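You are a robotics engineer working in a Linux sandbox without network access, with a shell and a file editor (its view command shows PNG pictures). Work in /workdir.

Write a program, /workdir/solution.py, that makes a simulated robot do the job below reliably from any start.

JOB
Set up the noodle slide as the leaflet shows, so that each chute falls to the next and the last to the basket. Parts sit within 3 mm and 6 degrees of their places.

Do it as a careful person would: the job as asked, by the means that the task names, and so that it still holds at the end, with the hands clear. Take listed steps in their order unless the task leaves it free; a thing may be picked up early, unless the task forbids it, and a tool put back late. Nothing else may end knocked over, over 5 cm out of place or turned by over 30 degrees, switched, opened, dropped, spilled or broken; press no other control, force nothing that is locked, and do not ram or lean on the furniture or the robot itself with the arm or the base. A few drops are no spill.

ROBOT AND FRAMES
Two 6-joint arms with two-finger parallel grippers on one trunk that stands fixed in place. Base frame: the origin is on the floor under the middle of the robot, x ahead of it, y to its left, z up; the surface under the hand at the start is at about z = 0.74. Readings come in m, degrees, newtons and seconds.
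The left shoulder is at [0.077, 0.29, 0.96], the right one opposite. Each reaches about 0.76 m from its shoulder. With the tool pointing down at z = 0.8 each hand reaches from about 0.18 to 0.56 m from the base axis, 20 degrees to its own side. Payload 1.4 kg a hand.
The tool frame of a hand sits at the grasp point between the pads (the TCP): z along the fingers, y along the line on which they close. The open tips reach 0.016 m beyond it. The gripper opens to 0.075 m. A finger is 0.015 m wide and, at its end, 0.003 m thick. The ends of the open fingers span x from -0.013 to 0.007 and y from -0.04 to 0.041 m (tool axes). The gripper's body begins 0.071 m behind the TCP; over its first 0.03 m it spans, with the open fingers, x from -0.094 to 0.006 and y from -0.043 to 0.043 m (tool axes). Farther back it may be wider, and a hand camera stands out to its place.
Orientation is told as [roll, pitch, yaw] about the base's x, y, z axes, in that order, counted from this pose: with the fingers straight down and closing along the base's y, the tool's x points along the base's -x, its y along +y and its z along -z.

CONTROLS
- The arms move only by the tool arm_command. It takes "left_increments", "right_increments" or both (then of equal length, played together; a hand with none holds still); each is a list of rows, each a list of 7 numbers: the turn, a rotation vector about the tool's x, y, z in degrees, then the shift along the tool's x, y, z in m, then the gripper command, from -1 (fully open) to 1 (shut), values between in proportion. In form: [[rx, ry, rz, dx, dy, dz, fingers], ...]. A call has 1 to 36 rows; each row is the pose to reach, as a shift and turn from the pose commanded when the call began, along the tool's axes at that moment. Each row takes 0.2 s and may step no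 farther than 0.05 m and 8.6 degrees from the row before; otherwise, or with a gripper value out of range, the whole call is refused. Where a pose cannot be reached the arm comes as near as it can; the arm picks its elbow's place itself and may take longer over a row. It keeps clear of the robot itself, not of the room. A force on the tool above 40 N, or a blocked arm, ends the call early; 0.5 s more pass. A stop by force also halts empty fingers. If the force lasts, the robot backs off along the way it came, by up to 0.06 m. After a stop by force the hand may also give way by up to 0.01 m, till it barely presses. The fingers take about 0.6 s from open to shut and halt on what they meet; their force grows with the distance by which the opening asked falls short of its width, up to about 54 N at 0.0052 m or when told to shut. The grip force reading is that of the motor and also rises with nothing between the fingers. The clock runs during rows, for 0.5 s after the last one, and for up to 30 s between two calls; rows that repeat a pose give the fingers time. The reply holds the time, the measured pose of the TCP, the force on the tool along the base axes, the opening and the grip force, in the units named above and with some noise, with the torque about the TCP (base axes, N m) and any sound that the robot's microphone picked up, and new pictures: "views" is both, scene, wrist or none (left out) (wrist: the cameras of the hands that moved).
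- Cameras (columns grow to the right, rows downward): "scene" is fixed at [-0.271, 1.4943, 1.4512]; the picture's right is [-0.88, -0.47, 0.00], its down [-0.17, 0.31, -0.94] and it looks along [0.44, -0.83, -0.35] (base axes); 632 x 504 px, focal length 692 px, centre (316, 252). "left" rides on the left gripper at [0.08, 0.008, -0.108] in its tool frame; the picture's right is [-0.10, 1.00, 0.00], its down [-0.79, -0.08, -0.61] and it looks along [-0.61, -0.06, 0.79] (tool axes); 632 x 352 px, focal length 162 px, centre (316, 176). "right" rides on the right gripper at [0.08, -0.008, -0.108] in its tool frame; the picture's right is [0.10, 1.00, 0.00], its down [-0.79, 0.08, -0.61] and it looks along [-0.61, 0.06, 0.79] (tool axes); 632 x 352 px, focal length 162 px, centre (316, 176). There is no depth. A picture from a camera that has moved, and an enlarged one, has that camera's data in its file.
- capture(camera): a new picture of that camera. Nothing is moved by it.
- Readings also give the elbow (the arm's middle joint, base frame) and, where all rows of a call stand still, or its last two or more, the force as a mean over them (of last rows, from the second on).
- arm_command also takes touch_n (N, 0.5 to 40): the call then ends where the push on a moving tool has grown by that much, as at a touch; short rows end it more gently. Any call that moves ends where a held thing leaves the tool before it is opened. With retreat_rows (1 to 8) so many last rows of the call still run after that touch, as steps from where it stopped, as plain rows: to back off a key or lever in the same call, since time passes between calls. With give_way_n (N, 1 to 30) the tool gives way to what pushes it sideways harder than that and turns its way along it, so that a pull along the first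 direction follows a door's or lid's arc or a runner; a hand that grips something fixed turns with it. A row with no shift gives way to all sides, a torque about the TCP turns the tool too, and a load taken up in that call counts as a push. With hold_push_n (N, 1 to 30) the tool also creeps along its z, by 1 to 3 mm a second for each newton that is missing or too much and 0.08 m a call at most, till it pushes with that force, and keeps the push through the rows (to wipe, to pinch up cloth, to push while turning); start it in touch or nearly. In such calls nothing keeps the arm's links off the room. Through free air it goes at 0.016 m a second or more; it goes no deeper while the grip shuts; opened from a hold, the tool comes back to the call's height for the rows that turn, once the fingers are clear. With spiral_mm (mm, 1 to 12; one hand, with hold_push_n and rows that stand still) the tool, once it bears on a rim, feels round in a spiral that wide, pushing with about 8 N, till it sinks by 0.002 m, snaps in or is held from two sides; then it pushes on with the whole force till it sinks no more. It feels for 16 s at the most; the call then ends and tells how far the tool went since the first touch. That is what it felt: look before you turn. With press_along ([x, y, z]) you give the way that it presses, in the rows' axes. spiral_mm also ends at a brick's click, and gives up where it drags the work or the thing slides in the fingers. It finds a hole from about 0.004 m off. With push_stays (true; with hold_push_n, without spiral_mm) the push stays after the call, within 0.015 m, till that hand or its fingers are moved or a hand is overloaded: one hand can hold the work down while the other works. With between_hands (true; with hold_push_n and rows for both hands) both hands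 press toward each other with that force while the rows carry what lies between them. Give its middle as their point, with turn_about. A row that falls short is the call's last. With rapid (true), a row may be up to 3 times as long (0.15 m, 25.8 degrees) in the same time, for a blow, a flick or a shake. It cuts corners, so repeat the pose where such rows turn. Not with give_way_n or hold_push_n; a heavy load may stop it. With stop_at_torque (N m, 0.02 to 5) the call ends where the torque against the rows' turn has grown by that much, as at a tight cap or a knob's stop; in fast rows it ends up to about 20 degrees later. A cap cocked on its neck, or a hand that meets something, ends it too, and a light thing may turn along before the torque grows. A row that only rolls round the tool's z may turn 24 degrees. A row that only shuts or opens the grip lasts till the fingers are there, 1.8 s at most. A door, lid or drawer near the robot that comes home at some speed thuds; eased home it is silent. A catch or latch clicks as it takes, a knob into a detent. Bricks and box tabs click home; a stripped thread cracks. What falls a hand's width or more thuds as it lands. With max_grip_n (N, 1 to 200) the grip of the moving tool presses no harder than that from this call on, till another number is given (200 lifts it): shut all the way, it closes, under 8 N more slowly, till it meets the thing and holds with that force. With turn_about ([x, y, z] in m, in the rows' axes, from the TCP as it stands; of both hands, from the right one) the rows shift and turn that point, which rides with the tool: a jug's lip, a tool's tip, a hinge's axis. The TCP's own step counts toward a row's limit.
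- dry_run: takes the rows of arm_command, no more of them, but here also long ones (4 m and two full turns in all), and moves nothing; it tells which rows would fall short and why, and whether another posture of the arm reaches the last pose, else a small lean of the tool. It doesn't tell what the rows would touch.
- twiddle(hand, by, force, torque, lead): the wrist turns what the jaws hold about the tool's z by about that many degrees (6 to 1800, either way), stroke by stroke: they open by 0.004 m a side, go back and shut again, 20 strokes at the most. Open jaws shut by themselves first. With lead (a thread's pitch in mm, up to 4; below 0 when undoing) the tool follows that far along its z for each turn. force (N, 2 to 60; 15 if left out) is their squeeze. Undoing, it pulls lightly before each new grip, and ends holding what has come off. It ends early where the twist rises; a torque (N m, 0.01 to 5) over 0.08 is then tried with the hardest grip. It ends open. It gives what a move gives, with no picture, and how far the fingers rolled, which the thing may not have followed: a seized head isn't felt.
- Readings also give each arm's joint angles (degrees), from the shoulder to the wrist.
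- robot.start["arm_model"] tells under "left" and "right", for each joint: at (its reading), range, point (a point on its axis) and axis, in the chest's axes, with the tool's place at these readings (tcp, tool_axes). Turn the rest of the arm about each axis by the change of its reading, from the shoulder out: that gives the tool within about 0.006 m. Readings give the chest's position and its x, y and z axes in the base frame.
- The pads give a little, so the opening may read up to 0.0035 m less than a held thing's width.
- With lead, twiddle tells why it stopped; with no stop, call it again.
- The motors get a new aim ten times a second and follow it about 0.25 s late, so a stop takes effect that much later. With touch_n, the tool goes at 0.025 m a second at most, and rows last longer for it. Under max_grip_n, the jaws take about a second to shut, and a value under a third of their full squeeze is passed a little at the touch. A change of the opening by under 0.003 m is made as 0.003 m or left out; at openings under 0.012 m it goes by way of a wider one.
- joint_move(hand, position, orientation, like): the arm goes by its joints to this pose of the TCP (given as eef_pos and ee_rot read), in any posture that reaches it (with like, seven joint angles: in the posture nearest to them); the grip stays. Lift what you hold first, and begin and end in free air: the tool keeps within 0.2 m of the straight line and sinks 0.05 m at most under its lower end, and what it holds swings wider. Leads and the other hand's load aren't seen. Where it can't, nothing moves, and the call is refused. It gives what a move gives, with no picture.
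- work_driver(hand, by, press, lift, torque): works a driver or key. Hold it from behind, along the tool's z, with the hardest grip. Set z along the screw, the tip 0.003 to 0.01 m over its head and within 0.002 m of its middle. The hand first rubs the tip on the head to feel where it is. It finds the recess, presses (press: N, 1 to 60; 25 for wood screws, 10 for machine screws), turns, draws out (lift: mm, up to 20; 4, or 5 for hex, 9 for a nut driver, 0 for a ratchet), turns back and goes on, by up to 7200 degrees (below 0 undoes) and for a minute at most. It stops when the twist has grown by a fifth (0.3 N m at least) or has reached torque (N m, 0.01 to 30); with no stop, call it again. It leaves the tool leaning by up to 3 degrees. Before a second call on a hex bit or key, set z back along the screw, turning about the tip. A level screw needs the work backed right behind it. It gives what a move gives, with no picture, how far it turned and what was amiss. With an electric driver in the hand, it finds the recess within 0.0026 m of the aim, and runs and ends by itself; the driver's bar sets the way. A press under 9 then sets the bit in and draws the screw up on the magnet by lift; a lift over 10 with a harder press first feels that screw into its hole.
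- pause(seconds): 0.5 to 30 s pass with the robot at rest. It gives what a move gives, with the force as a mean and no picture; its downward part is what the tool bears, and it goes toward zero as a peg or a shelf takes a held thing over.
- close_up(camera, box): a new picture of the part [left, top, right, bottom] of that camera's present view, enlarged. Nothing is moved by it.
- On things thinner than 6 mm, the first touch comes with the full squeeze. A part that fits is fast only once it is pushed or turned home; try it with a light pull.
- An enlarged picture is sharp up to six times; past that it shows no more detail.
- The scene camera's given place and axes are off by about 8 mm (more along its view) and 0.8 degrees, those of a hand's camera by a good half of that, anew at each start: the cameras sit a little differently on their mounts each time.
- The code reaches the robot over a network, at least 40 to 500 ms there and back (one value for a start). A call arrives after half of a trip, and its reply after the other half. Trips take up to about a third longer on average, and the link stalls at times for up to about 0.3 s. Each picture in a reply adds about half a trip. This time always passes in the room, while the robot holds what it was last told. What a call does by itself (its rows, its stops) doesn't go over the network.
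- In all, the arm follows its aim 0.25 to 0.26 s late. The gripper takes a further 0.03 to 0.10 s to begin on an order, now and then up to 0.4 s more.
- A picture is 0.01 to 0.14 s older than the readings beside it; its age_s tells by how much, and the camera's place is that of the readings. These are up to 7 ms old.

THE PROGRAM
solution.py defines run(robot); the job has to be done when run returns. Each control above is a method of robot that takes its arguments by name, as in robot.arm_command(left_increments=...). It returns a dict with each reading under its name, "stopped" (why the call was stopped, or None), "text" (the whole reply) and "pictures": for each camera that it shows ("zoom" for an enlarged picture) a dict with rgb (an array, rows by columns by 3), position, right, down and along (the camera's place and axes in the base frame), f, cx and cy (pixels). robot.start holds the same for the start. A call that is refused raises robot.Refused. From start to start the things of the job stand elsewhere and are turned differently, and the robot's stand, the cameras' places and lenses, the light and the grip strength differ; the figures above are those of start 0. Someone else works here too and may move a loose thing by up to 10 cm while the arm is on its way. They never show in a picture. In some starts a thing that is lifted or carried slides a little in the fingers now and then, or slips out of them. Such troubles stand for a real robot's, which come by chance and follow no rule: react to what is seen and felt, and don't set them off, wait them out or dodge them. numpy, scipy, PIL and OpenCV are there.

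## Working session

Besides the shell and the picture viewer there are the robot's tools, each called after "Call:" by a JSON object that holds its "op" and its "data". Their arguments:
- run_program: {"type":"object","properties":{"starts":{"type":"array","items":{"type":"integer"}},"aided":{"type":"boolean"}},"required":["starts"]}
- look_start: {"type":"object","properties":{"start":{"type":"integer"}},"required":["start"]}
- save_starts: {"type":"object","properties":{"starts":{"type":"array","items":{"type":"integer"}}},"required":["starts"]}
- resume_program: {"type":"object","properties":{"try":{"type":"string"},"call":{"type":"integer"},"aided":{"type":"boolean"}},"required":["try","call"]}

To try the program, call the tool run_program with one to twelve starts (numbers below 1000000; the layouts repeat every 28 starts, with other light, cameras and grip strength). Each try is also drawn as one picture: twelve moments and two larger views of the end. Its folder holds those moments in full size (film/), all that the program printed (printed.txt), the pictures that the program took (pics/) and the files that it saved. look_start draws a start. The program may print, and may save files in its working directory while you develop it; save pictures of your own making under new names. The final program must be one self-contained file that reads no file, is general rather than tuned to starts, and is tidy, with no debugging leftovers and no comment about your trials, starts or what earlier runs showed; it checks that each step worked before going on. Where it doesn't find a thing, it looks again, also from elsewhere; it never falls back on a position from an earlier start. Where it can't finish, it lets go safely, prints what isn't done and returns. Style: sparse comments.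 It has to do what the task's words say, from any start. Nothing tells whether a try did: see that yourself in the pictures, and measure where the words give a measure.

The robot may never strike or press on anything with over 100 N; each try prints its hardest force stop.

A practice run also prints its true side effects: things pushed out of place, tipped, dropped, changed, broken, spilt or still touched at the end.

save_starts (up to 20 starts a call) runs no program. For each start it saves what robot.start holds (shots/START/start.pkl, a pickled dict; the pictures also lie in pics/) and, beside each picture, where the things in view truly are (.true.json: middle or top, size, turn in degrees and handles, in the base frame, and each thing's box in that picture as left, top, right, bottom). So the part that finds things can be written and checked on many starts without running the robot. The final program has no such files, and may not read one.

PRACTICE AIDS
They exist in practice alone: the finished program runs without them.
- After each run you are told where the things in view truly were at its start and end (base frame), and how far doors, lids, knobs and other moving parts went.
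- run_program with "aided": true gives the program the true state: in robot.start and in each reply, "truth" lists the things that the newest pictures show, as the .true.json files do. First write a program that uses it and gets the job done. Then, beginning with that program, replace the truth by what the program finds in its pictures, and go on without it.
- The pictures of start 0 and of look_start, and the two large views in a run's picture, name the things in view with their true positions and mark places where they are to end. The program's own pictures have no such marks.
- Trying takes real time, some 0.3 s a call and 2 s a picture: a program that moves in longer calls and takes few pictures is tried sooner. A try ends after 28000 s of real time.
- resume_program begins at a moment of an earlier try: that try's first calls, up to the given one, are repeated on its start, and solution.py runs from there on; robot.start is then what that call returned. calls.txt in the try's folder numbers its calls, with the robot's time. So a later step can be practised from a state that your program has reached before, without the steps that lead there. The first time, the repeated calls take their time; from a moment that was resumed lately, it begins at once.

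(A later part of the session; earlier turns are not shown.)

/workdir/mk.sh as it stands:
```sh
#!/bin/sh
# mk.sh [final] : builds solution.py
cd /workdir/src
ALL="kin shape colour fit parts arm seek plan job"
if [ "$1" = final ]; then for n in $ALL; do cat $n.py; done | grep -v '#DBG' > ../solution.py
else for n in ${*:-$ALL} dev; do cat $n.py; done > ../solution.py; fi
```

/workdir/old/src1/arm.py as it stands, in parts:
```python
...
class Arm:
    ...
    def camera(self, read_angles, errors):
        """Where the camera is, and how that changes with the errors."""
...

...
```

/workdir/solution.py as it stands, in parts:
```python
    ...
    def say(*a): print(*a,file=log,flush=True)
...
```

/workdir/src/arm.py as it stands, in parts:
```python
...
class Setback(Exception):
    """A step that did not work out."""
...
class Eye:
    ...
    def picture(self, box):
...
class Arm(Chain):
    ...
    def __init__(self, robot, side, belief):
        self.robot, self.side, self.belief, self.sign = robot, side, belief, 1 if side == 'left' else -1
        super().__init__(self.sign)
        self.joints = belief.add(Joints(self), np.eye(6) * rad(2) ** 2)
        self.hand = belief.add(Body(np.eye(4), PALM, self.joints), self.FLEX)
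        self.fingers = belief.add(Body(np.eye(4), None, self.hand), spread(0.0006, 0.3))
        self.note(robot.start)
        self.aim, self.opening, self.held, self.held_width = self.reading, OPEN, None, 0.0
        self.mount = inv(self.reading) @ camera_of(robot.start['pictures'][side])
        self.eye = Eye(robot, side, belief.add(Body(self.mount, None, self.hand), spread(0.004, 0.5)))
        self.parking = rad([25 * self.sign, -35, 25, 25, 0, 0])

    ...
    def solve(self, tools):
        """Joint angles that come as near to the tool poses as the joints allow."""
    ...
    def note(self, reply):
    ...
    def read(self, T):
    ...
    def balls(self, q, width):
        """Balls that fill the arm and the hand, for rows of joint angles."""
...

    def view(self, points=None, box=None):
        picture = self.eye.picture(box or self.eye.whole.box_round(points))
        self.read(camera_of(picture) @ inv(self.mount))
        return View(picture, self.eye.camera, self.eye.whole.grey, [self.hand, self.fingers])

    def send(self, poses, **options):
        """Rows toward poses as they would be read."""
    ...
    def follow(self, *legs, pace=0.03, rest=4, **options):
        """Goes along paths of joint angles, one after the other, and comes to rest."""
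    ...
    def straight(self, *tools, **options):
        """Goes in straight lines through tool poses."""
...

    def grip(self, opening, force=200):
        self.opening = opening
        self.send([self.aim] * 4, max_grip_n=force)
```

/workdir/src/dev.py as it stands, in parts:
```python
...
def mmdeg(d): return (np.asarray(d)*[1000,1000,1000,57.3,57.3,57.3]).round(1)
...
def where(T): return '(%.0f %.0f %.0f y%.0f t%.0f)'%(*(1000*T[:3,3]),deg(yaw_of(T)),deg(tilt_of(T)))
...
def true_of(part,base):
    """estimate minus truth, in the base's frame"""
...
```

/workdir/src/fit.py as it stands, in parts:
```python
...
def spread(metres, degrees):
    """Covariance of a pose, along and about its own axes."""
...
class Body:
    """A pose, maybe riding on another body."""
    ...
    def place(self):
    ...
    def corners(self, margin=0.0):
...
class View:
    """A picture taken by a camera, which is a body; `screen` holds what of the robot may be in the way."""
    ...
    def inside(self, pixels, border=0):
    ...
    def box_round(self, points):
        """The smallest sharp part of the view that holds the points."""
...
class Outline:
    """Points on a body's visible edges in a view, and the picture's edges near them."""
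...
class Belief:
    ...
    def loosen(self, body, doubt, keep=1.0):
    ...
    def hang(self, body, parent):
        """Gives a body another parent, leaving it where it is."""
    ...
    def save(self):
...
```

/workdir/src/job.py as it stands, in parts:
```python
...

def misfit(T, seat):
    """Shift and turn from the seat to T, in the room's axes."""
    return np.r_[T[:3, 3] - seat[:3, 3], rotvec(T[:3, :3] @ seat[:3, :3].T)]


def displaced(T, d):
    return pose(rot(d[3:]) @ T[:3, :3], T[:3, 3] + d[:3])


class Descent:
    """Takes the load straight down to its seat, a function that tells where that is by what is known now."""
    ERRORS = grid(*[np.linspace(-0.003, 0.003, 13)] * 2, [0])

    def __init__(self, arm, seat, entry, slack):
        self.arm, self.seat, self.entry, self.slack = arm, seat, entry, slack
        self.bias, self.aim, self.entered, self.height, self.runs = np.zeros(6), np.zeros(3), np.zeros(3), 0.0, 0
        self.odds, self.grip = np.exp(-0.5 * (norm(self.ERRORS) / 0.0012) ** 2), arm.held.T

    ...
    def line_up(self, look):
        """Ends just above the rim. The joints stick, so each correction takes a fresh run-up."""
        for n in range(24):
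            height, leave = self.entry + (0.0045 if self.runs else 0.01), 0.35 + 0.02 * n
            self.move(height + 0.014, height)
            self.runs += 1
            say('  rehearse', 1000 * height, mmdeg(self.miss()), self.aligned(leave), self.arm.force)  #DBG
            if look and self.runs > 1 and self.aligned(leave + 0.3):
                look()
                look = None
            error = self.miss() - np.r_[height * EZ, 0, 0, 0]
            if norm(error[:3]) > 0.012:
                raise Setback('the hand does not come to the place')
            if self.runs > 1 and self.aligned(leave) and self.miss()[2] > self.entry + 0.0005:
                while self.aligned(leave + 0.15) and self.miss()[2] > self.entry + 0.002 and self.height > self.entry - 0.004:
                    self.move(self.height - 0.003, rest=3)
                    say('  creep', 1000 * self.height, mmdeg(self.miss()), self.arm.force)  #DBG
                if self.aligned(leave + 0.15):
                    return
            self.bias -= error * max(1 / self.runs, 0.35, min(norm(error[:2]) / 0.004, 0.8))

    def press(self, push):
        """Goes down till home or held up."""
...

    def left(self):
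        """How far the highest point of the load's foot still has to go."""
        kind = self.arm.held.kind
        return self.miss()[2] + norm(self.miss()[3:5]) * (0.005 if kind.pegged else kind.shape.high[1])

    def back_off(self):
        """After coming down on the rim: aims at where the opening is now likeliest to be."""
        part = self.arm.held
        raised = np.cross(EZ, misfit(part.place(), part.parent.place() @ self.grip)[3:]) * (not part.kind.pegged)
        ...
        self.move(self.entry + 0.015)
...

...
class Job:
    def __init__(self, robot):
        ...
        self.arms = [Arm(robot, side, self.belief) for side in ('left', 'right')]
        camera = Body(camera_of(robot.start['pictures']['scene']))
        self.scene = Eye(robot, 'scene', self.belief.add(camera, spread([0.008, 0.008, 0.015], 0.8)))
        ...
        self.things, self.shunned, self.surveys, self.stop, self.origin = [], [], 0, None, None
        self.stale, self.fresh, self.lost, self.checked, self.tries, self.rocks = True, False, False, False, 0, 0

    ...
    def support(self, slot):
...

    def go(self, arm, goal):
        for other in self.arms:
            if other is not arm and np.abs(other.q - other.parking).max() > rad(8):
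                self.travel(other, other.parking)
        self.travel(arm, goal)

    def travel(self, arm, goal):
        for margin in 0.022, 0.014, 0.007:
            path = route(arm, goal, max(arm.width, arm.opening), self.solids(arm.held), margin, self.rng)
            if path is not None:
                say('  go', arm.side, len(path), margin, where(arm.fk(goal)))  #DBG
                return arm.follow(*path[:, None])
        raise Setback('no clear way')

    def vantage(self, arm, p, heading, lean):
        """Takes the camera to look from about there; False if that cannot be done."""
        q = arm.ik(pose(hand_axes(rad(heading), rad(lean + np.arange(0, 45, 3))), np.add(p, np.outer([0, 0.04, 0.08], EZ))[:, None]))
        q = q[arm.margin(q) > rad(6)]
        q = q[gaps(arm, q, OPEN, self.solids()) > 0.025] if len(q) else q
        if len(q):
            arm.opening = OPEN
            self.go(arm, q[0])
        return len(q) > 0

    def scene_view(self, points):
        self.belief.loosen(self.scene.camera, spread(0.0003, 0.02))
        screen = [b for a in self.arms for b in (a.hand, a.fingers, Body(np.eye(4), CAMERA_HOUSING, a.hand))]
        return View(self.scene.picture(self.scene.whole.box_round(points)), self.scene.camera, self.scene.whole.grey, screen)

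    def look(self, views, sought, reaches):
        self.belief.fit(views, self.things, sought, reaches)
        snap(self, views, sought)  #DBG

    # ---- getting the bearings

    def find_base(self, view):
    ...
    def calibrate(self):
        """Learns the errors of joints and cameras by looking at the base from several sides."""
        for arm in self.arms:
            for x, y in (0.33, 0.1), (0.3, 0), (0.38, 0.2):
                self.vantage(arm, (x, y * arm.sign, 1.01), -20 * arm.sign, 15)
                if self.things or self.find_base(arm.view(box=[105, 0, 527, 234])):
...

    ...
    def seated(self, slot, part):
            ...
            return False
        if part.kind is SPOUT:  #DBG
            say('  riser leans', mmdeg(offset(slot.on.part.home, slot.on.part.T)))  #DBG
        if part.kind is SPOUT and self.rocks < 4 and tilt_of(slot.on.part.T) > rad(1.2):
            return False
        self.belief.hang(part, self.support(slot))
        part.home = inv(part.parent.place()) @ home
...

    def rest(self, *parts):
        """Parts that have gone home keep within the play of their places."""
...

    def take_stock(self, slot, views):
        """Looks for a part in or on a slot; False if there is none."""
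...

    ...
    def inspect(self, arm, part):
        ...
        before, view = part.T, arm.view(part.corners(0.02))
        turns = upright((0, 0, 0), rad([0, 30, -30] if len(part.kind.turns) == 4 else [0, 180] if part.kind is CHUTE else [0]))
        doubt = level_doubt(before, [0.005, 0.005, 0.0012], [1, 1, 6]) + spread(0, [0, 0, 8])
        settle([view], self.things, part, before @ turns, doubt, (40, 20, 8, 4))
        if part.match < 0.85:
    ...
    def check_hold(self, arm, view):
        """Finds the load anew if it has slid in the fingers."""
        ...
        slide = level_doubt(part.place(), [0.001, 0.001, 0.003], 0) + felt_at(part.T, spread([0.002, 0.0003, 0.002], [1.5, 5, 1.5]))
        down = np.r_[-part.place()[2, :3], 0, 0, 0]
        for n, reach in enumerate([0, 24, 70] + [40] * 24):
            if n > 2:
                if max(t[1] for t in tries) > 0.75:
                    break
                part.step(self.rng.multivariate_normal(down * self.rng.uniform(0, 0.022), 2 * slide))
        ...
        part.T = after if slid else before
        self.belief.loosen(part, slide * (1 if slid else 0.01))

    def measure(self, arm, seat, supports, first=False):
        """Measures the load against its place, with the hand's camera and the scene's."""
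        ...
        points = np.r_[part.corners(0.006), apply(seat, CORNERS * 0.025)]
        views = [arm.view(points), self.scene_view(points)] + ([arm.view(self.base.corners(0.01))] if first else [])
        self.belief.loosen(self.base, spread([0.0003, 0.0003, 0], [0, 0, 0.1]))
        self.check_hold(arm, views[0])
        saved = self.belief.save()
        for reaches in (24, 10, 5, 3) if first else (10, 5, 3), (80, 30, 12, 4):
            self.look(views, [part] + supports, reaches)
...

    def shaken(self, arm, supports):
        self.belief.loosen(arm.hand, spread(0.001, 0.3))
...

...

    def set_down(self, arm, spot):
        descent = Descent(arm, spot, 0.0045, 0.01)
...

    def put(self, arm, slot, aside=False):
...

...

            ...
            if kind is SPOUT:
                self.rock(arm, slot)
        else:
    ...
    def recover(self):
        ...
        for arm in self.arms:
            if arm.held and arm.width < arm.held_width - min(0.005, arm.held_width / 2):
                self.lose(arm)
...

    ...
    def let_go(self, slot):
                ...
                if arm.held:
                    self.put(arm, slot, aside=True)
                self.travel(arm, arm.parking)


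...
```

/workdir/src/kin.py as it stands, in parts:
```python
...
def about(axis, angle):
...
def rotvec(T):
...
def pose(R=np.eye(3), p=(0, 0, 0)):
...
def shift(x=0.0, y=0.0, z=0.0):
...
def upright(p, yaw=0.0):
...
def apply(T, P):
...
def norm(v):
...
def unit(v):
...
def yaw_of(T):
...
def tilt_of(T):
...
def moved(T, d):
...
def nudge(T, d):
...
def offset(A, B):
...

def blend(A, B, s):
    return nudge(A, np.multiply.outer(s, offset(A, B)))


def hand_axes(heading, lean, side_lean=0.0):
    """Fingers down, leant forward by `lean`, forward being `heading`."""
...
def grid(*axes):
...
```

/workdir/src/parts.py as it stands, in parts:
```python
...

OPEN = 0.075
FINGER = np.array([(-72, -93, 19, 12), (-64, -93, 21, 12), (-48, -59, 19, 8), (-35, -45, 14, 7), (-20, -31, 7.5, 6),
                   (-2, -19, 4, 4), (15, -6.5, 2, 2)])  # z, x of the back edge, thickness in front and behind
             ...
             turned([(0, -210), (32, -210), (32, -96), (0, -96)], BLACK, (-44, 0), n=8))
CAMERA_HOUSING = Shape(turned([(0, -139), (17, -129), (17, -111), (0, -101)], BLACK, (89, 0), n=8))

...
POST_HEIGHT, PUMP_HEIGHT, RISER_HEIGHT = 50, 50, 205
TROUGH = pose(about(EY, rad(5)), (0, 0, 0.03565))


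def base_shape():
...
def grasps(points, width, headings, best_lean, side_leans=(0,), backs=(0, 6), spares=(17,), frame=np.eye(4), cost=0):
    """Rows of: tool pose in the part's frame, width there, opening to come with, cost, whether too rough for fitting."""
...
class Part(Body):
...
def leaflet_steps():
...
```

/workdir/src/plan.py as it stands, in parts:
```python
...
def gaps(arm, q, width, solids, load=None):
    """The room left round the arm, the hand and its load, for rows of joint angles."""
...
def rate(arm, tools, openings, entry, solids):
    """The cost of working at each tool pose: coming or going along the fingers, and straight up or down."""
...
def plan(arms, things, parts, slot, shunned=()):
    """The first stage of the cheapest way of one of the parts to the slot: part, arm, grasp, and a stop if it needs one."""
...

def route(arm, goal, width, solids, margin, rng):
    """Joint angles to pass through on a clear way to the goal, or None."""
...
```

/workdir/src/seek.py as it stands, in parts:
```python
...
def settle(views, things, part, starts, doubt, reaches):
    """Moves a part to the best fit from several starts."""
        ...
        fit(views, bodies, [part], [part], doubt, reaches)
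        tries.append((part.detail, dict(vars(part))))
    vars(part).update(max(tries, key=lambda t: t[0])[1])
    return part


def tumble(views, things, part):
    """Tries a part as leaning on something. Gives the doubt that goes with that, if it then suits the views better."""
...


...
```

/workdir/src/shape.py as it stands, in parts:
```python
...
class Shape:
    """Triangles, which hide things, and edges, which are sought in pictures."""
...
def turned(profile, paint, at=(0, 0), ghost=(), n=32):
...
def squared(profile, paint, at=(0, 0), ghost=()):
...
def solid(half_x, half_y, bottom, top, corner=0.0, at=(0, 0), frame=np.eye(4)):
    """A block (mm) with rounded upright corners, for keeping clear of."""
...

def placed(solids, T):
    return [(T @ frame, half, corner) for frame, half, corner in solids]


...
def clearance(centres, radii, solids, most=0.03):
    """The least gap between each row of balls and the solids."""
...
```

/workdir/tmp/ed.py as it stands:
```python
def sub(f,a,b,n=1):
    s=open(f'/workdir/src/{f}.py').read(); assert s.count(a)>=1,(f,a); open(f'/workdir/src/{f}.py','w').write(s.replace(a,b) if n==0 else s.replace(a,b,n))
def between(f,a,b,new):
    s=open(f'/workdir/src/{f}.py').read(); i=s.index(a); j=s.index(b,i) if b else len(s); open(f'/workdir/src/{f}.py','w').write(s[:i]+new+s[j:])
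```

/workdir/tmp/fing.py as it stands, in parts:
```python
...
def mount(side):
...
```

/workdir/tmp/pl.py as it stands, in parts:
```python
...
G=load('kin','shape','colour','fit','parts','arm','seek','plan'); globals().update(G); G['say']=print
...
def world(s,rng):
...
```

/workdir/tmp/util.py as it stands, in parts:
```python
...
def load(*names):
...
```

```bash
cd /workdir/tmp && python3 - <<'E'
from ed import *
# shapes
sub('parts',"CAMERA_HOUSING = Shape(turned([(0, -139), (17, -129), (17, -111), (0, -101)], BLACK, (89, 0), n=8))",
"""CAMERA_HOUSING = Shape(turned([(0, -139), (17, -129), (17, -111), (0, -101)], BLACK, (89, 0), n=8),
                       squared([(0, 0, -130), (45, 7, -130), (45, 7, -116), (0, 0, -116)], BLACK, (30, 0)))""")
sub('parts',"TROUGH = pose(about(EY, rad(5)), (0, 0, 0.03565))\n","TROUGH = pose(about(EY, rad(5)), (0, 0, 0.03565))\nEND_FOR_END = TROUGH @ upright((0, 0, 0), math.pi) @ inv(TROUGH)\n")
sub('shape',"def placed(solids, T):","""def cans(centres, radii):
    \"\"\"Solids that hold these balls.\"\"\"
    return [(pose(p=centre), np.full(3, radius), radius) for centre, radius in zip(centres, radii)]


def placed(solids, T):""")
# seek
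sub('seek',"        tries.append((part.detail, dict(vars(part))))\n",
"        askew = min(tilt_of(part.T), rad(10)) * (part.kind is CHUTE)  # tilted, a chute looks much like itself end for end\n        tries.append((part.detail - 0.3 * askew, dict(vars(part))))\n")
sub('seek',"def tumble(views","""def lookalikes(part):
    \"\"\"Poses that a rough look may have mistaken for the part's.\"\"\"
    if part.kind is not CHUTE:
        return part.T @ upright((0, 0, 0), rad([0, 30, -30] if len(part.kind.turns) == 4 else [0]))
    poses = [part.T, part.T @ END_FOR_END]
    foot = apply(part.T, TROUGH[:3, 3]) - TROUGH[:3, 3]
    return poses + [upright(foot, yaw_of(T)) for T in poses if tilt_of(part.T) < rad(20)]


def tumble(views""")
sub('job',"""        turns = upright((0, 0, 0), rad([0, 30, -30] if len(part.kind.turns) == 4 else [0, 180] if part.kind is CHUTE else [0]))
""","")
sub('job',"settle([view], self.things, part, before @ turns, doubt, (40, 20, 8, 4))","settle([view], self.things, part, lookalikes(part), doubt, (40, 20, 8, 4))")
# arm
sub('arm',"        self.note(robot.start)\n","        self.outside, self.other = [self.hand, self.fingers, Body(np.eye(4), CAMERA_HOUSING, self.hand)], None\n        self.note(robot.start)\n")
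sub('arm',"self.eye.whole.grey, [self.hand, self.fingers])","self.eye.whole.grey, [self.hand, self.fingers] + self.other.outside)")
sub('arm',"    def view(self, points","""    def bulk(self, q, spare):
        \"\"\"What the other arm has to keep out of.\"\"\"
        centres, radii = self.balls(q, self.width)
        some = (radii > 0.02) | (np.arange(len(radii)) % 5 == 0)
        return cans(centres[some], radii[some] + spare)

    def view(self, points""")
sub('arm',"    def grip(self, opening","""    def ease(self, tool, within):
        \"\"\"Goes slowly to a tool pose and makes up for the lag.\"\"\"
        aim = moved(tool, -0.5 * misfit(self.tool, self.target)[:3])
        for _ in range(4):
            self.straight(aim, pace=0.003, rest=2)
            miss = misfit(self.tool, tool)[:3]
            if norm(miss) < within:
                break
            aim = moved(aim, -0.6 * miss)

    def grip(self, opening""")
sub('arm',"    def grip(self, opening, force=200):\n        self.opening = opening\n        self.send([self.aim] * 4, max_grip_n=force)","    def grip(self, opening, force=200, rows=4):\n        self.opening = opening\n        self.send([self.aim] * rows, max_grip_n=force)")
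between('job',"def misfit(T, seat):","class Descent:","")
sub('kin',"def blend(A, B, s):","""def misfit(T, seat):
    \"\"\"Shift and turn from the seat to T, in the room's axes.\"\"\"
    return np.r_[T[:3, 3] - seat[:3, 3], rotvec(T[:3, :3] @ seat[:3, :3].T)]


def displaced(T, d):
    return pose(rot(d[3:]) @ T[:3, :3], T[:3, 3] + d[:3])


def blend(A, B, s):""")
# plan
sub('plan',"def route(arm,","""def in_sight(eyes, joint, inner, solids):
    \"\"\"How much of a joint is seen from each eye; what lies within `inner` of it does not count as in the way.\"\"\"
    ways = eyes - joint
    steps = np.linspace(inner, np.minimum(norm(ways) - 0.03, 0.6), 40).T[..., None] * unit(ways)[:, None]
    sides = 0.012 * unit(np.cross(ways, EZ))[:, None]
    return np.mean([clearance(joint + steps + s * sides, 0, solids, 0.001) > 0 for s in (-1, 0, 1)], 0)


def lookouts(arm, seat, scene, solids):
    \"\"\"Joint angles, best first, with which the idle arm sees across the other cameras' lines to the seat of this arm's load.\"\"\"
    idle, kind, tool = arm.other, arm.held.kind, seat @ inv(arm.held.T)
    joint, inner = apply(seat, kind.entry * EZ), 0.025 if kind.pegged else norm(kind.shape.high[:2]) + 0.01
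    heading, rise, far, k = grid(rad(np.arange(0, 360, 10)), rad([8, 16, 24, 33]), [0.25, 0.32, 0.4, 0.5], range(5)).T
    aside, lean = rad([(0, 42), (35, 42), (-35, 42), (35, 62), (-35, 62)])[k.astype(int)].T
    eyes = joint - far[:, None] * (about(EZ, heading) @ about(EY, rise))[..., 0]
    q = idle.ik(pose(hand_axes(heading + aside, lean - rise), eyes) @ pose(p=-idle.mount[:3, 3]))
    q, eyes = (a[(idle.margin(q) > rad(8)) & (eyes[:, 0] < 0.62)] for a in (q, eyes))
    working = arm.solve(np.array([moved(tool, (kind.entry + 0.004) * EZ), tool @ shift(z=-BACK)]))
    beam = cans(joint + np.outer(np.arange(0.1, 0.7, 0.04), unit(scene - joint)), [0.02] * 15)
    low = solid(2000, 2000, 0, 1000 * TABLE + 60)
    free = gaps(idle, q, NARROW, solids + beam + [low] + arm.bulk(arm.q, 0.06) + arm.bulk(working[0], 0.06) + arm.bulk(working[1], 0.06)) > 0.025
    q, eyes = q[free], eyes[free]
    others = np.array([scene, apply(arm.fk(working[0]), arm.mount[:3, 3])])
    hiding = solids + placed(kind.solids, moved(seat, (kind.entry + 0.004) * EZ)) + cans(*arm.balls(working[0], arm.width))
    seen = in_sight(np.r_[others, eyes], joint, inner, hiding)
    ways = unit((np.r_[others, eyes] - joint) * (EX + EY))
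    across = (1 - (ways[2:] @ ways[:2].T) ** 2) @ (seen[:2] * (1, 0.4) + 0.1)
    worth = seen[2:] ** 2 * (0.15 + across) * norm((eyes - joint)[:, :2]) / norm(eyes - joint) ** 2
    say('  lookouts', len(q), seen[:2], *[(round(worth[k], 1), round(seen[2 + k], 1), round(across[k], 1), (1000 * (eyes[k] - joint)).round()) for k in np.argsort(-worth)[:1]])  #DBG
    return q[np.argsort(-worth)[:(worth > 0).sum()]]


def route(arm,""")
sub('parts',"OPEN = 0.075\n","OPEN, NARROW = 0.075, 0.016\n")
# job
sub('job',"        camera = Body(camera_of","        self.arms[0].other, self.arms[1].other = self.arms[::-1]\n        camera = Body(camera_of")
sub('job',"self.stale, self.fresh, self.lost, self.checked, self.tries, self.rocks = True, False, False, False, 0, 0","self.stale, self.fresh, self.lost, self.checked, self.tries, self.watcher = True, False, False, False, 0, None")
between('job',"    def go(self, arm, goal):","    def vantage(","""    def go(self, arm, goal):
        self.dismiss()
        if np.abs(arm.other.q - arm.other.parking).max() > rad(8):
            self.travel(arm.other, arm.other.parking)
        self.travel(arm, goal)

    def travel(self, arm, goal):
        solids = self.solids(arm.held) + arm.other.bulk(arm.other.q, 0.04)
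        for margin in 0.022, 0.014, 0.007:
            path = route(arm, goal, max(arm.width, arm.opening), solids, margin, self.rng)
            if path is not None:
                say('  go', arm.side, len(path), margin, where(arm.fk(goal)))  #DBG
                return arm.follow(*path[:, None])
        raise Setback('no clear way')

    def watch(self, arm, seat):
        \"\"\"Lets the idle hand look on while this one fits its load.\"\"\"
        for q in lookouts(arm, seat, self.scene.camera.T[:3, 3], self.solids(arm.held))[:9:4]:
            with contextlib.suppress(Setback):
                arm.other.opening = NARROW
                self.travel(arm.other, q)
                self.watcher = arm.other
                return

    def dismiss(self):
        watcher, self.watcher = self.watcher, None
        if watcher:
            self.travel(watcher, watcher.parking)

    def park(self):
        self.dismiss()
        for arm in self.arms:
            self.travel(arm, arm.parking)

""")
between('job',"        screen = [b for a in self.arms","    def look(self","""        picture = self.scene.picture(self.scene.whole.box_round(points))
        return View(picture, self.scene.camera, self.scene.whole.grey, self.arms[0].outside + self.arms[1].outside)

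    def hand_views(self, arm, points):
        return [a.view(points) for a in (arm, self.watcher) if a]

    def all_views(self, arm, points):
        return self.hand_views(arm, points) + [self.scene_view(points)]

""")
sub('job',"""        for arm in self.arms:
            self.travel(arm, arm.parking)
        before = self.belief.save()""","""        self.park()
        before = self.belief.save()""")
between('job',"        if part.kind is SPOUT:  #DBG","        self.belief.hang(part, self.support(slot))","""        if part.kind is SPOUT:  #DBG
            say('  riser leans', mmdeg(offset(slot.on.part.home, slot.on.part.T)))  #DBG
""")
between('job',"    def rest(self, *parts):","    def take_stock","""    def rest(self, *parts, wobble=np.inf):
        \"\"\"Parts that have gone home keep within the play of their places.\"\"\"
        for part in parts:
            play = np.minimum(part.kind.play, [1, 1, 1, wobble, wobble, 1])
            part.T = nudge(part.home, np.clip(offset(part.home, part.T), -play, play))
            self.belief.add(part, np.diag(0.6 * play) ** 2)

""")
sub('job',"        down = np.r_[-part.place()[2, :3], 0, 0, 0]\n","""        down = np.r_[-part.place()[2, :3], 0, 0, 0]
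        if Outline(view, part, self.things).rim.sum() < 25:
            say('  blind')  #DBG
            return self.belief.loosen(part, slide)
""")
sub('job',"slide * (1 if slid else 0.01))","slide * (1 if slid else 0.05))")
between('job',"        views = [arm.view(points), self.scene_view(points)] + (","        self.belief.loosen(self.base, spread([0.0003","        views = self.all_views(arm, points) + (self.hand_views(arm, self.base.corners(0.01)) if first else [])\n")
sub('job',"for reaches in (24, 10, 5, 3) if first else (10, 5, 3), (80, 30, 12, 4):","for reaches in (24, 10, 5, 3), (80, 30, 12, 4):")
between('job',"    def shaken(self","    def set_down(","""    def shaken(self, arm, supports, wobble=rad(0.5)):
        \"\"\"Allows for what a touch may have shifted. With no weight on it, even the riser stands upright.\"\"\"
        self.belief.loosen(arm.hand, spread(0.001, 0.3))
        self.belief.loosen(self.base, spread([0.001, 0.001, 0], [0, 0, 0.3]))
        self.rest(*supports[:-1], wobble=wobble)

    def insert(self, arm, seat, supports):
        part = arm.held
        descent = Descent(arm, seat, part.kind.entry, part.kind.slack)
        self.rest(*supports[:-1], wobble=rad(0.5))
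        self.watch(arm, seat())
        self.measure(arm, seat(), supports, first=True)
        for _ in range(6):
            descent.line_up(lambda: self.measure(arm, seat(), supports))
            descent.press(0.006 if part.kind.pegged else 0.004)
            self.check_hold(arm, arm.view(part.corners(0.006)))
            if descent.inside():
                self.shaken(arm, supports)
                self.measure(arm, seat(), supports)
                if descent.inside():
                    return
            descent.back_off()
            self.shaken(arm, supports)
        raise Setback('the %s does not go in' % part.kind.name)

    def rock(self, arm, slot, opening):
        \"\"\"The spout's weight tips the riser in its socket unless that has been rocked back first; even then it may.\"\"\"
        part, riser = arm.held, self.support(slot)
        riser.T = riser.home
        seat, foot = self.seat(slot), apply(riser.place(), PEG_HEIGHT / 1000 * EZ)
        tool = moved(seat, misfit(part.place(), seat)[2] * EZ) @ inv(part.T)
        others = [thing for thing in self.things if thing not in (part, riser)]

        def tipped(T, angle):
            R = about(seat[:3, 1], rad(angle))
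            return pose(R, foot - R @ foot) @ T

        for n in range(7):
            for angle, within in (-6, 0.003), (-1.5, 0.002), (0, 0.0007):
                arm.ease(tipped(tool, angle), within)
                say('  rocked', angle, mmdeg(offset(seat, part.place())), arm.force)  #DBG
            arm.grip(opening, rows=16)
            views, droop = self.all_views(arm, part.corners(0.02)), pose(about(EY, rad(3.5)))
            free = settle(views, others, Part(SPOUT, seat), [tipped(seat, angle) @ droop for angle in (0, 1.5, 3)],
                          spread([0.003, 0.003, 0.001], 2), (20, 10, 4))
            say('  let go', free.match, free.detail, mmdeg(offset(seat, free.T)), true_of(riser, self.base))  #DBG
            if norm(misfit(free.T, seat)[:2]) < 0.0025 + 0.0005 * n or free.match < 0.5 or n == 6:
                return
            arm.ease(free.T @ inv(part.T), 0.0015)
            arm.grip(0, SPOUT.force)
            if abs(arm.width - arm.held_width) > 0.004:
                return

""")
between('job',"    def left(self):","    def back_off","""    def inside(self):
        \"\"\"Whether even the highest point of the load's foot is well past the rim.\"\"\"
        kind = self.arm.held.kind
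        left = self.miss()[2] + norm(self.miss()[3:5]) * (0.005 if kind.pegged else kind.shape.high[1])
        say('  pressed', mmdeg(self.miss()), 1000 * left)  #DBG
        return left < self.entry - 0.004

""")
sub('job',"self.miss()[2] > self.entry + 0.002 and self.height","self.miss()[2] > self.entry + 0.002 + 0.0002 * n and self.height")
sub('job',"self.rock(arm, slot)","self.rock(arm, slot, openings[o])")
sub('job',"""        views = [arm.view(points), self.scene_view(points)]
        self.shaken(arm, supports)
""","""        views = self.all_views(arm, points)
        self.shaken(arm, supports, np.inf)
""")
sub('job',"if arm.held and arm.width < arm.held_width - min(0.005, arm.held_width / 2):","if arm.held and abs(arm.width - arm.held_width) > min(0.005, arm.held_width / 2):")
sub('job',"                    self.put(arm, slot, aside=True)\n                self.travel(arm, arm.parking)","                    self.put(arm, slot, aside=True)\n                self.dismiss()\n                self.travel(arm, arm.parking)")
E
cd .. && ./mk.sh && python3 -c "
import ast;ast.parse(open('solution.py').read())" && cat tmp/pl.py | cut -c1-180 | head -40
```

```text
from util import *
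G=load('kin','shape','colour','fit','parts','arm','seek','plan'); globals().update(G); G['say']=print
import time
NAMES={'post piece':POST,'dipping cup':CUP,'spring onion dish':DISH,'water pump':PUMP,'noodle basket':BASKET,'bamboo chute':CHUTE,'riser pipe':RISER,'noodle slide base':BASE}
class R: pass
def world(s,rng):
    tr={}
    for c in ['scene','left','right']:
        for t in json.load(open(f'/workdir/shots/{s}/pics/000_{c}.true.json'))['things']: tr[(t['name'],tuple(t['centre']))]=t
    things=[]
    for t in tr.values():
        k=NAMES.get(t['name'])
        if not k: continue
        rest=k.rests[1] if k is CHUTE and t['centre'][2]<0.76 else k.rests[0]
        T=upright((0,0,0),rad(t['yaw']))@rest; T=moved(T,np.array(t['centre'])-apply(T,k.shape.middle))
        if k is BASE: T[2,3]=0.74
        things.append(Part(k,T))
    base=[t for t in things if t.kind is BASE][0]
    ri=[t for t in things if t.kind is RISER]
    if ri:
        ri=ri[0]; tray=Part(FIXTURES[0],upright((*apply(ri.T,(-0.064,-0.076,0))[:2],0.74),yaw_of(ri.T)+np.pi/2)); things.append(tray)
        while True:
            sp=Part(SPOUT,upright(apply(tray.T,(rng.uniform(0,0.1),rng.uniform(-0.08,0.1),0.005)),rng.uniform(0,7)))
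            if clearance(apply(sp.T,SPOUT.skin)[None]+0.012*EZ,0,[b for t in things for b in t.solids()])[0]>0.008: break
        things.append(sp)
    far=apply(base.T,CORNERS*(0.15,0.118,0))[:,0].max()
    things.append(Part(FIXTURES[2],upright((far+0.04,base.T[1,3]-0.04,0.74))))
    r=R(); r.start=pickle.load(open(f'/workdir/shots/{s}/start.pkl','rb')); B=Belief()
    return things,base,[Arm(r,sd,B) for sd in ('left','right')]
def lean_of(T): return deg(np.arccos(-T[2,2]))
if __name__=='__main__':
  for s in map(int,sys.argv[1:]):
    things,base,arms=world(s,np.random.default_rng(s)); out=[]; t0=time.time()
    for slot in leaflet_steps():
        parts=[p for p in things if p.kind is slot.kind and not getattr(p,'done',0)]; txt=slot.kind.name[:2]+':'
        if not parts: out.append(txt+'-'); continue
        for hop in range(4):
            cost,step=plan(arms,things,parts,base.T@slot.home)
            if step is None: txt+='FAIL'; part=parts[0]; break
            part,arm,g,stop=step; txt+='%s%.0f[w%.0f]/%.0f'%(arm.side[0].upper(),cost,1000*part.kind.widths[g],lean_of((base.T@slot.home if stop is None else stop)@part.kind.grasps
```

```bash
cd /workdir/tmp && python3 - <<'E'
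from ed import *
sub('job',"        for n in range(7):\n            for angle, within","        arm.straight(arm.tool, pace=0.003, rest=2)\n        for n in range(7):\n            for angle, within")
E
cat > lo.py <<'E'
from pl import *
np.set_printoptions(precision=1,suppress=True)
last=[]
G['say']=lambda *a: last.append(a)
for s in map(int,sys.argv[1:]):
    rng=np.random.default_rng(s); things,base,arms=world(s,rng); out=[]; arms[0].other,arms[1].other=arms[::-1]; tt=0
    scene=np.array(pickle.load(open(f'/workdir/shots/{s}/start.pkl','rb'))['pictures']['scene']['position'])
    for slot in leaflet_steps():
        parts=[p for p in things if p.kind is slot.kind and not getattr(p,'done',0)]
        if not parts: continue
        seat=base.T@slot.home
        for hop in range(4):
            cost,step=plan(arms,things,parts,seat)
            if step is None: part=parts[0]; break
            part,arm,g,stop=step
            if stop is None: break
            part.T=stop; parts=[part]
        if step is not None:
            kind=part.kind; solids=FURNITURE+[b for t in things if t is not part for b in t.solids()]
            tools=seat@kind.turns@kind.grasps[g]; k=(rate(arm,tools,np.full(len(tools),kind.openings[g]),kind.entry,solids)+0.3*norm(np.nan_to_num(arm.ik(tools))[:,4:])).argmin()
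            part.T=inv(kind.grasps[g]); part.parent=arm.fingers; arm.held=part; S=seat@kind.turns[k]
            arm.joints.read=arm.solve(moved(tools[k],(kind.entry+LIFT)*EZ)); arm.joints.step(0); arm.width=kind.widths[g]
            arm.other.joints.read=arm.other.parking; arm.other.joints.step(0)
            t0=time.time(); q=lookouts(arm,S,scene,solids); tt+=time.time()-t0
            ok=len(q) and route(arm.other,q[0],OPEN,solids+part.solids()+arm.bulk(arm.q,0.04),0.022,rng) is not None
            a=last[-1]; out.append('%s%s n%d sc%.1f %s%s'%(slot.kind.name[:2],arm.side[0].upper(),a[1],a[2][0],'w%.1f a%.1f'%(a[3][0],a[3][2]) if len(a)>3 else '-','' if ok else ' NOWAY'))
            arm.held=None; part.parent=None
        part.T=seat; part.done=1
    print(s,'%.0fs'%tt,' | '.join(out))
E
cd .. && ./mk.sh && cd tmp && timeout 550 python3 lo.py 0 2 12 6
```

```text
0 3s puR n54 sc1.0 w2.2 a0.7 | baL n100 sc1.0 w3.8 a1.5 | cuR n72 sc1.0 w2.2 a0.8 | cuR n72 sc0.7 w2.0 a0.7 | diL n121 sc1.0 w4.0 a1.6 | poR n67 sc1.0 w2.8 a1.1 | poL n178 sc0.0 w2.0 a0.5 | poR n90 sc0.7 w2.1 a0.6 | chL n161 sc1.0 w3.9 a1.2 | poR n133 sc1.0 w3.0 a1.3 | poR n141 sc0.7 w2.7 a0.8 | chL n206 sc1.0 w3.9 a1.1 | poR n84 sc0.3 w1.3 a0.4 | chL n341 sc0.7 w3.9 a0.8 | riR n100 sc0.0 w1.6 a0.5 | spR n84 sc1.0 w3.5 a1.0
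2 3s puR n48 sc1.0 w1.7 a0.5 | baL n114 sc1.0 w3.3 a1.0 | cuR n50 sc1.0 w2.7 a1.0 | cuR n35 sc1.0 w2.5 a0.9 | diL n122 sc1.0 w4.4 a1.4 | poR n78 sc1.0 w3.5 a1.0 | poR n78 sc1.0 w2.3 a0.6 | poR n78 sc0.7 w2.4 a0.9 | chL n184 sc1.0 w3.9 a1.1 | poR n97 sc0.7 w1.8 a0.6 | poR n86 sc1.0 w2.4 a0.6 | chL n291 sc0.7 w3.4 a0.7 | poR n110 sc1.0 w3.3 a0.9 | chR n81 sc1.0 w1.9 a0.6 | riR n76 sc1.0 w3.3 a1.0 | spR n41 sc1.0 w2.6 a0.7
12 3s puR n89 sc1.0 w3.7 a1.4 | baL n73 sc1.0 w3.0 a1.3 | cuR n134 sc0.7 w3.9 a1.2 | cuR n116 sc1.0 w4.0 a1.6 | diL n96 sc1.0 w2.3 a0.8 | poR n141 sc1.0 w4.9 a1.6 | poR n163 sc1.0 w5.2 a1.6 | poR n167 sc0.3 w3.1 a0.9 | chL n124 sc1.0 w2.5 a0.7 | poR n151 sc0.7 w3.0 a0.8 | poR n224 sc1.0 w5.2 a1.6 | chL n144 sc1.0 w2.2 a0.6 | poR n184 sc1.0 w4.6 a1.5 | chL n159 sc1.0 w2.4 a0.6 | riR n127 sc1.0 w4.0 a1.6 | spR n66 sc1.0 w3.6 a1.3
6 2s puR n94 sc1.0 w3.9 a1.5 | baL n48 sc1.0 w2.6 a0.7 | cuR n126 sc1.0 w5.0 a1.6 | cuR n104 sc1.0 w3.9 a1.5 | diL n60 sc1.0 w2.1 a0.8 | poR n115 sc1.0 w4.6 a1.4 | poR n159 sc1.0 w5.3 a1.6 | poR n174 sc0.7 w4.2 a1.3 | chL n57 sc1.0 w1.9 a0.5 | poR n167 sc1.0 w5.1 a1.5 | poR n190 sc1.0 w4.8 a1.4 | chL n28 sc1.0 w1.0 a0.3 | poR n121 sc1.0 w3.3 a1.3 | chR n203 sc1.0 w4.0 a1.1 | riR n120 sc0.0 w1.7 a0.6 | spR n67 sc1.0 w4.7 a1.4
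```

```bash
cd /workdir && ./mk.sh
```

```text
(no output)
```

Call:
{"op": "run_program", "data": {"starts": [2,6,8,10,12,7], "aided": true}}

```text
start 2: the program ran to its end; ended at 2115 s after 953 calls; force stops 0; side effects: none; picture: runs/027_start2/film.png
truly, at the start (base frame, m): noodle slide base middle [0.494, 0.001, 0.757], turned -172.0 degrees; post piece middle [0.439, -0.23, 0.776], turned -90.0 degrees; bamboo chute middle [0.443, 0.256, 0.77], turned -90.0 degrees; post piece middle [0.508, -0.405, 0.776], turned -175.0 degrees; post piece middle [0.439, -0.29, 0.776], turned -90.0 degrees; bamboo chute middle [0.517, 0.256, 0.77], turned -90.0 degrees; post piece middle [0.614, -0.353, 0.776], turned -91.0 degrees; post piece middle [0.439, -0.35, 0.776], turned -90.0 degrees; post piece middle [0.503, -0.35, 0.776], turned -90.0 degrees; bamboo chute middle [0.591, 0.256, 0.77], turned -90.0 degrees; dipping cup middle [0.445, -0.42, 0.77], turned -90.0 degrees; dipping cup middle [0.507, -0.482, 0.77], turned -90.0 degrees; noodle basket middle [0.532, 0.423, 0.764], turned -90.0 degrees; spring onion dish middle [0.447, 0.423, 0.757], turned -90.0 degrees; water pump middle [0.554, -0.243, 0.77], turned 93.0 degrees; riser pipe middle [0.592, -0.425, 0.848], turned -90.0 degrees
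truly, at the end (base frame, m): noodle slide base middle [0.494, 0.001, 0.757], turned -172.0 degrees; post piece middle [0.519, 0.076, 0.793], turned 9.0 degrees; bamboo chute middle [0.506, -0.083, 0.937], turned 9.0 degrees; post piece middle [0.506, -0.083, 0.843], turned -172.0 degrees; post piece middle [0.506, -0.083, 0.793], turned -82.0 degrees; bamboo chute middle [0.52, 0.076, 0.837], turned -171.0 degrees; post piece middle [0.507, -0.083, 0.893], turned -82.0 degrees; post piece middle [0.592, -0.01, 0.793], turned -82.0 degrees; post piece middle [0.592, -0.011, 0.843], turned -82.0 degrees; bamboo chute middle [0.592, -0.011, 0.887], turned 98.0 degrees; dipping cup middle [0.454, -0.011, 0.779], turned -63.0 degrees; dipping cup middle [0.384, -0.022, 0.779], turned -69.0 degrees; noodle basket middle [0.396, 0.057, 0.765], turned -172.0 degrees; spring onion dish middle [0.524, -0.004, 0.766], turned -118.0 degrees; water pump middle [0.387, -0.1, 0.771], turned -171.0 degrees; riser pipe middle [0.392, -0.1, 0.886], turned 9.0 degrees

start 6: the program ran to its end; ended at 2423 s after 1126 calls; force stops 0; side effects: none; picture: runs/027_start6/film.png
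truly, at the start (base frame, m): noodle slide base middle [0.491, -0.07, 0.757], turned -91.0 degrees; post piece middle [0.389, -0.28, 0.776], turned -90.0 degrees; bamboo chute middle [0.39, 0.203, 0.77], turned -88.0 degrees; post piece middle [0.466, -0.34, 0.776], turned 26.0 degrees; post piece middle [0.389, -0.34, 0.776], turned -90.0 degrees; bamboo chute middle [0.464, 0.205, 0.77], turned -88.0 degrees; post piece middle [0.455, -0.448, 0.776], turned -77.0 degrees; post piece middle [0.389, -0.4, 0.776], turned -90.0 degrees; post piece middle [0.537, -0.399, 0.776], turned 115.0 degrees; bamboo chute middle [0.649, 0.291, 0.766], turned -159.0 degrees; dipping cup middle [0.395, -0.47, 0.77], turned -90.0 degrees; dipping cup middle [0.457, -0.532, 0.77], turned -90.0 degrees; noodle basket middle [0.474, 0.373, 0.764], turned -88.0 degrees; spring onion dish middle [0.389, 0.37, 0.757], turned -88.0 degrees; water pump middle [0.548, -0.331, 0.77], turned -155.0 degrees; riser pipe middle [0.542, -0.475, 0.848], turned -90.0 degrees
truly, at the end (base frame, m): noodle slide base middle [0.492, -0.07, 0.757], turned -91.0 degrees; post piece middle [0.518, 0.024, 0.793], turned -1.0 degrees; bamboo chute middle [0.423, -0.034, 0.837], turned -91.0 degrees; post piece middle [0.423, -0.034, 0.793], turned -1.0 degrees; post piece middle [0.577, -0.072, 0.793], turned -91.0 degrees; bamboo chute middle [0.577, -0.072, 0.937], turned 89.0 degrees; post piece middle [0.577, -0.071, 0.843], turned -91.0 degrees; post piece middle [0.518, 0.024, 0.843], turned -91.0 degrees; post piece middle [0.577, -0.071, 0.893], turned -91.0 degrees; bamboo chute middle [0.518, 0.024, 0.887], turned 179.0 degrees; dipping cup middle [0.499, -0.112, 0.779], turned -66.0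 degrees; dipping cup middle [0.497, -0.182, 0.779], turned 76.0 degrees; noodle basket middle [0.42, -0.161, 0.765], turned 89.0 degrees; spring onion dish middle [0.501, -0.044, 0.766], turned -153.0 degrees; water pump middle [0.575, -0.192, 0.771], turned -91.0 degrees; riser pipe middle [0.575, -0.191, 0.886], turned -1.0 degrees

start 8: the program ran to its end; ended at 2009 s after 942 calls; force stops 0; side effects: none; picture: runs/027_start8/film.png
truly, at the start (base frame, m): noodle slide base middle [0.51, 0.074, 0.757], turned -91.0 degrees; post piece middle [0.439, -0.13, 0.776], turned -90.0 degrees; bamboo chute middle [0.446, 0.356, 0.77], turned -93.0 degrees; post piece middle [0.503, -0.13, 0.776], turned -90.0 degrees; post piece middle [0.439, -0.19, 0.776], turned -90.0 degrees; bamboo chute middle [0.52, 0.352, 0.77], turned -93.0 degrees; post piece middle [0.503, -0.19, 0.776], turned -90.0 degrees; post piece middle [0.439, -0.25, 0.776], turned -90.0 degrees; post piece middle [0.496, -0.237, 0.776], turned -46.0 degrees; bamboo chute middle [0.619, 0.439, 0.77], turned -82.0 degrees; dipping cup middle [0.445, -0.32, 0.77], turned -90.0 degrees; dipping cup middle [0.515, -0.335, 0.77], turned 92.0 degrees; noodle basket middle [0.545, 0.518, 0.764], turned -93.0 degrees; spring onion dish middle [0.46, 0.523, 0.757], turned -93.0 degrees; water pump middle [0.563, -0.135, 0.77], turned 147.0 degrees; riser pipe middle [0.592, -0.325, 0.848], turned -90.0 degrees
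truly, at the end (base frame, m): noodle slide base middle [0.51, 0.074, 0.757], turned -91.0 degrees; post piece middle [0.537, 0.169, 0.793], turned -1.0 degrees; bamboo chute middle [0.538, 0.169, 0.887], turned 178.0 degrees; post piece middle [0.441, 0.111, 0.793], turned -91.0 degrees; post piece middle [0.595, 0.072, 0.793], turned -92.0 degrees; bamboo chute middle [0.441, 0.112, 0.837], turned -91.0 degrees; post piece middle [0.596, 0.073, 0.893], turned -92.0 degrees; post piece middle [0.538, 0.169, 0.843], turned -92.0 degrees; post piece middle [0.595, 0.072, 0.843], turned -2.0 degrees; bamboo chute middle [0.596, 0.072, 0.937], turned 88.0 degrees; dipping cup middle [0.516, 0.032, 0.779], turned -62.0 degrees; dipping cup middle [0.515, -0.036, 0.779], turned 139.0 degrees; noodle basket middle [0.439, -0.015, 0.765], turned 89.0 degrees; spring onion dish middle [0.518, 0.102, 0.766], turned -162.0 degrees; water pump middle [0.591, -0.048, 0.771], turned 89.0 degrees; riser pipe middle [0.591, -0.047, 0.886], turned -1.0 degrees

start 10: the program ran to its end; ended at 1912 s after 920 calls; force stops 0; side effects: none; picture: runs/027_start10/film.png
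truly, at the start (base frame, m): noodle slide base middle [0.528, 0.023, 0.757], turned -90.0 degrees; post piece middle [0.439, -0.18, 0.776], turned -90.0 degrees; bamboo chute middle [0.43, 0.303, 0.77], turned -94.0 degrees; post piece middle [0.52, -0.227, 0.776], turned -145.0 degrees; post piece middle [0.439, -0.24, 0.776], turned -90.0 degrees; bamboo chute middle [0.504, 0.299, 0.77], turned -94.0 degrees; post piece middle [0.648, -0.193, 0.771], turned 11.0 degrees; post piece middle [0.439, -0.3, 0.776], turned -90.0 degrees; post piece middle [0.544, -0.282, 0.776], turned -157.0 degrees; bamboo chute middle [0.655, 0.344, 0.766], turned -143.0 degrees; dipping cup middle [0.445, -0.37, 0.77], turned -90.0 degrees; dipping cup middle [0.507, -0.432, 0.77], turned -90.0 degrees; noodle basket middle [0.529, 0.465, 0.764], turned -94.0 degrees; spring onion dish middle [0.444, 0.47, 0.757], turned -94.0 degrees; water pump middle [0.583, -0.19, 0.77], turned -90.0 degrees; riser pipe middle [0.592, -0.375, 0.848], turned -90.0 degrees
truly, at the end (base frame, m): noodle slide base middle [0.528, 0.023, 0.757], turned -90.0 degrees; post piece middle [0.553, 0.118, 0.793], turned -92.0 degrees; bamboo chute middle [0.554, 0.118, 0.887], turned 176.0 degrees; post piece middle [0.614, 0.023, 0.843], turned -91.0 degrees; post piece middle [0.614, 0.023, 0.793], turned -90.0 degrees; bamboo chute middle [0.459, 0.058, 0.837], turned -90.0 degrees; post piece middle [0.614, 0.023, 0.893], turned -1.0 degrees; post piece middle [0.459, 0.058, 0.793], turned -90.0 degrees; post piece middle [0.553, 0.118, 0.843], turned 176.0 degrees; bamboo chute middle [0.614, 0.022, 0.937], turned 89.0 degrees; dipping cup middle [0.536, -0.019, 0.779], turned -68.0 degrees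; dipping cup middle [0.536, -0.09, 0.779], turned -32.0 degrees; noodle basket middle [0.459, -0.069, 0.765], turned 90.0 degrees; spring onion dish middle [0.536, 0.049, 0.766], turned -142.0 degrees; water pump middle [0.614, -0.098, 0.771], turned -90.0 degrees; riser pipe middle [0.614, -0.098, 0.886], turned 0.0 degrees
Not in place: spout

start 12: the program ran to its end; ended at 1832 s after 873 calls; force stops 0; side effects: none; picture: runs/027_start12/film.png
truly, at the start (base frame, m): noodle slide base middle [0.524, -0.023, 0.757], turned -90.0 degrees; post piece middle [0.44, -0.228, 0.776], turned -90.0 degrees; bamboo chute middle [0.443, 0.256, 0.77], turned -90.0 degrees; post piece middle [0.614, -0.33, 0.776], turned -10.0 degrees; post piece middle [0.44, -0.288, 0.776], turned -90.0 degrees; bamboo chute middle [0.517, 0.256, 0.77], turned -90.0 degrees; post piece middle [0.53, -0.275, 0.776], turned -170.0 degrees; post piece middle [0.44, -0.348, 0.776], turned -90.0 degrees; post piece middle [0.549, -0.369, 0.776], turned 38.0 degrees; bamboo chute middle [0.591, 0.256, 0.77], turned -90.0 degrees; dipping cup middle [0.446, -0.418, 0.77], turned -90.0 degrees; dipping cup middle [0.507, -0.481, 0.77], turned -90.0 degrees; noodle basket middle [0.532, 0.423, 0.764], turned -90.0 degrees; spring onion dish middle [0.447, 0.423, 0.757], turned -90.0 degrees; water pump middle [0.607, -0.239, 0.77], turned -180.0 degrees; riser pipe middle [0.593, -0.424, 0.848], turned -90.0 degrees
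truly, at the end (base frame, m): noodle slide base middle [0.525, -0.023, 0.757], turned -90.0 degrees; post piece middle [0.549, 0.072, 0.843], turned -91.0 degrees; bamboo chute middle [0.55, 0.071, 0.887], turned 179.0 degrees; post piece middle [0.61, -0.022, 0.893], turned 0.0 degrees; post piece middle [0.455, 0.011, 0.793], turned -89.0 degrees; bamboo chute middle [0.455, 0.011, 0.837], turned -89.0 degrees; post piece middle [0.61, -0.022, 0.843], turned -180.0 degrees; post piece middle [0.61, -0.022, 0.793], turned -90.0 degrees; post piece middle [0.549, 0.072, 0.793], turned 90.0 degrees; bamboo chute middle [0.61, -0.023, 0.937], turned 90.0 degrees; dipping cup middle [0.534, -0.134, 0.779], turned -41.0 degrees; dipping cup middle [0.533, -0.066, 0.779], turned -68.0 degrees; noodle basket middle [0.457, -0.115, 0.765], turned 91.0 degrees; spring onion dish middle [0.534, 0.004, 0.766], turned -130.0 degrees; water pump middle [0.611, -0.142, 0.771], turned 91.0 degrees; riser pipe middle [0.611, -0.142, 0.886], turned 0.0 degrees

start 7: the program ran to its end; ended at 2287 s after 1038 calls; force stops 0; side effects: none; picture: runs/027_start7/film.png
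truly, at the start (base frame, m): noodle slide base middle [0.433, -0.079, 0.757], turned 176.0 degrees; post piece middle [0.384, -0.272, 0.776], turned -92.0 degrees; bamboo chute middle [0.393, 0.206, 0.77], turned -90.0 degrees; post piece middle [0.597, -0.262, 0.771], turned 77.0 degrees; post piece middle [0.382, -0.332, 0.776], turned -92.0 degrees; bamboo chute middle [0.467, 0.206, 0.77], turned -90.0 degrees; post piece middle [0.446, -0.334, 0.776], turned -92.0 degrees; post piece middle [0.38, -0.392, 0.776], turned -92.0 degrees; post piece middle [0.476, -0.454, 0.776], turned 16.0 degrees; bamboo chute middle [0.651, 0.288, 0.765], turned 72.0 degrees; dipping cup middle [0.384, -0.462, 0.77], turned -92.0 degrees; dipping cup middle [0.475, -0.522, 0.77], turned -20.0 degrees; noodle basket middle [0.482, 0.373, 0.764], turned -90.0 degrees; spring onion dish middle [0.397, 0.373, 0.757], turned -90.0 degrees; water pump middle [0.528, -0.287, 0.77], turned -92.0 degrees; riser pipe middle [0.531, -0.472, 0.848], turned -92.0 degrees
truly, at the end (base frame, m): noodle slide base middle [0.434, -0.078, 0.757], turned 176.0 degrees; post piece middle [0.527, -0.11, 0.793], turned -94.0 degrees; bamboo chute middle [0.475, -0.011, 0.837], turned 176.0 degrees; post piece middle [0.475, -0.011, 0.793], turned 86.0 degrees; post piece middle [0.527, -0.11, 0.843], turned -94.0 degrees; bamboo chute middle [0.427, -0.163, 0.937], turned -3.0 degrees; post piece middle [0.428, -0.163, 0.843], turned -94.0 degrees; post piece middle [0.428, -0.163, 0.793], turned -94.0 degrees; post piece middle [0.428, -0.163, 0.893], turned 86.0 degrees; bamboo chute middle [0.528, -0.11, 0.887], turned 86.0 degrees; dipping cup middle [0.392, -0.082, 0.779], turned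 -83.0 degrees; dipping cup middle [0.321, -0.079, 0.779], turned 119.0 degrees; noodle basket middle [0.35, -0.003, 0.765], turned 176.0 degrees; spring onion dish middle [0.463, -0.089, 0.766], turned -129.0 degrees; water pump middle [0.309, -0.153, 0.771], turned 176.0 degrees; riser pipe middle [0.309, -0.153, 0.886], turned -94.0 degrees
```

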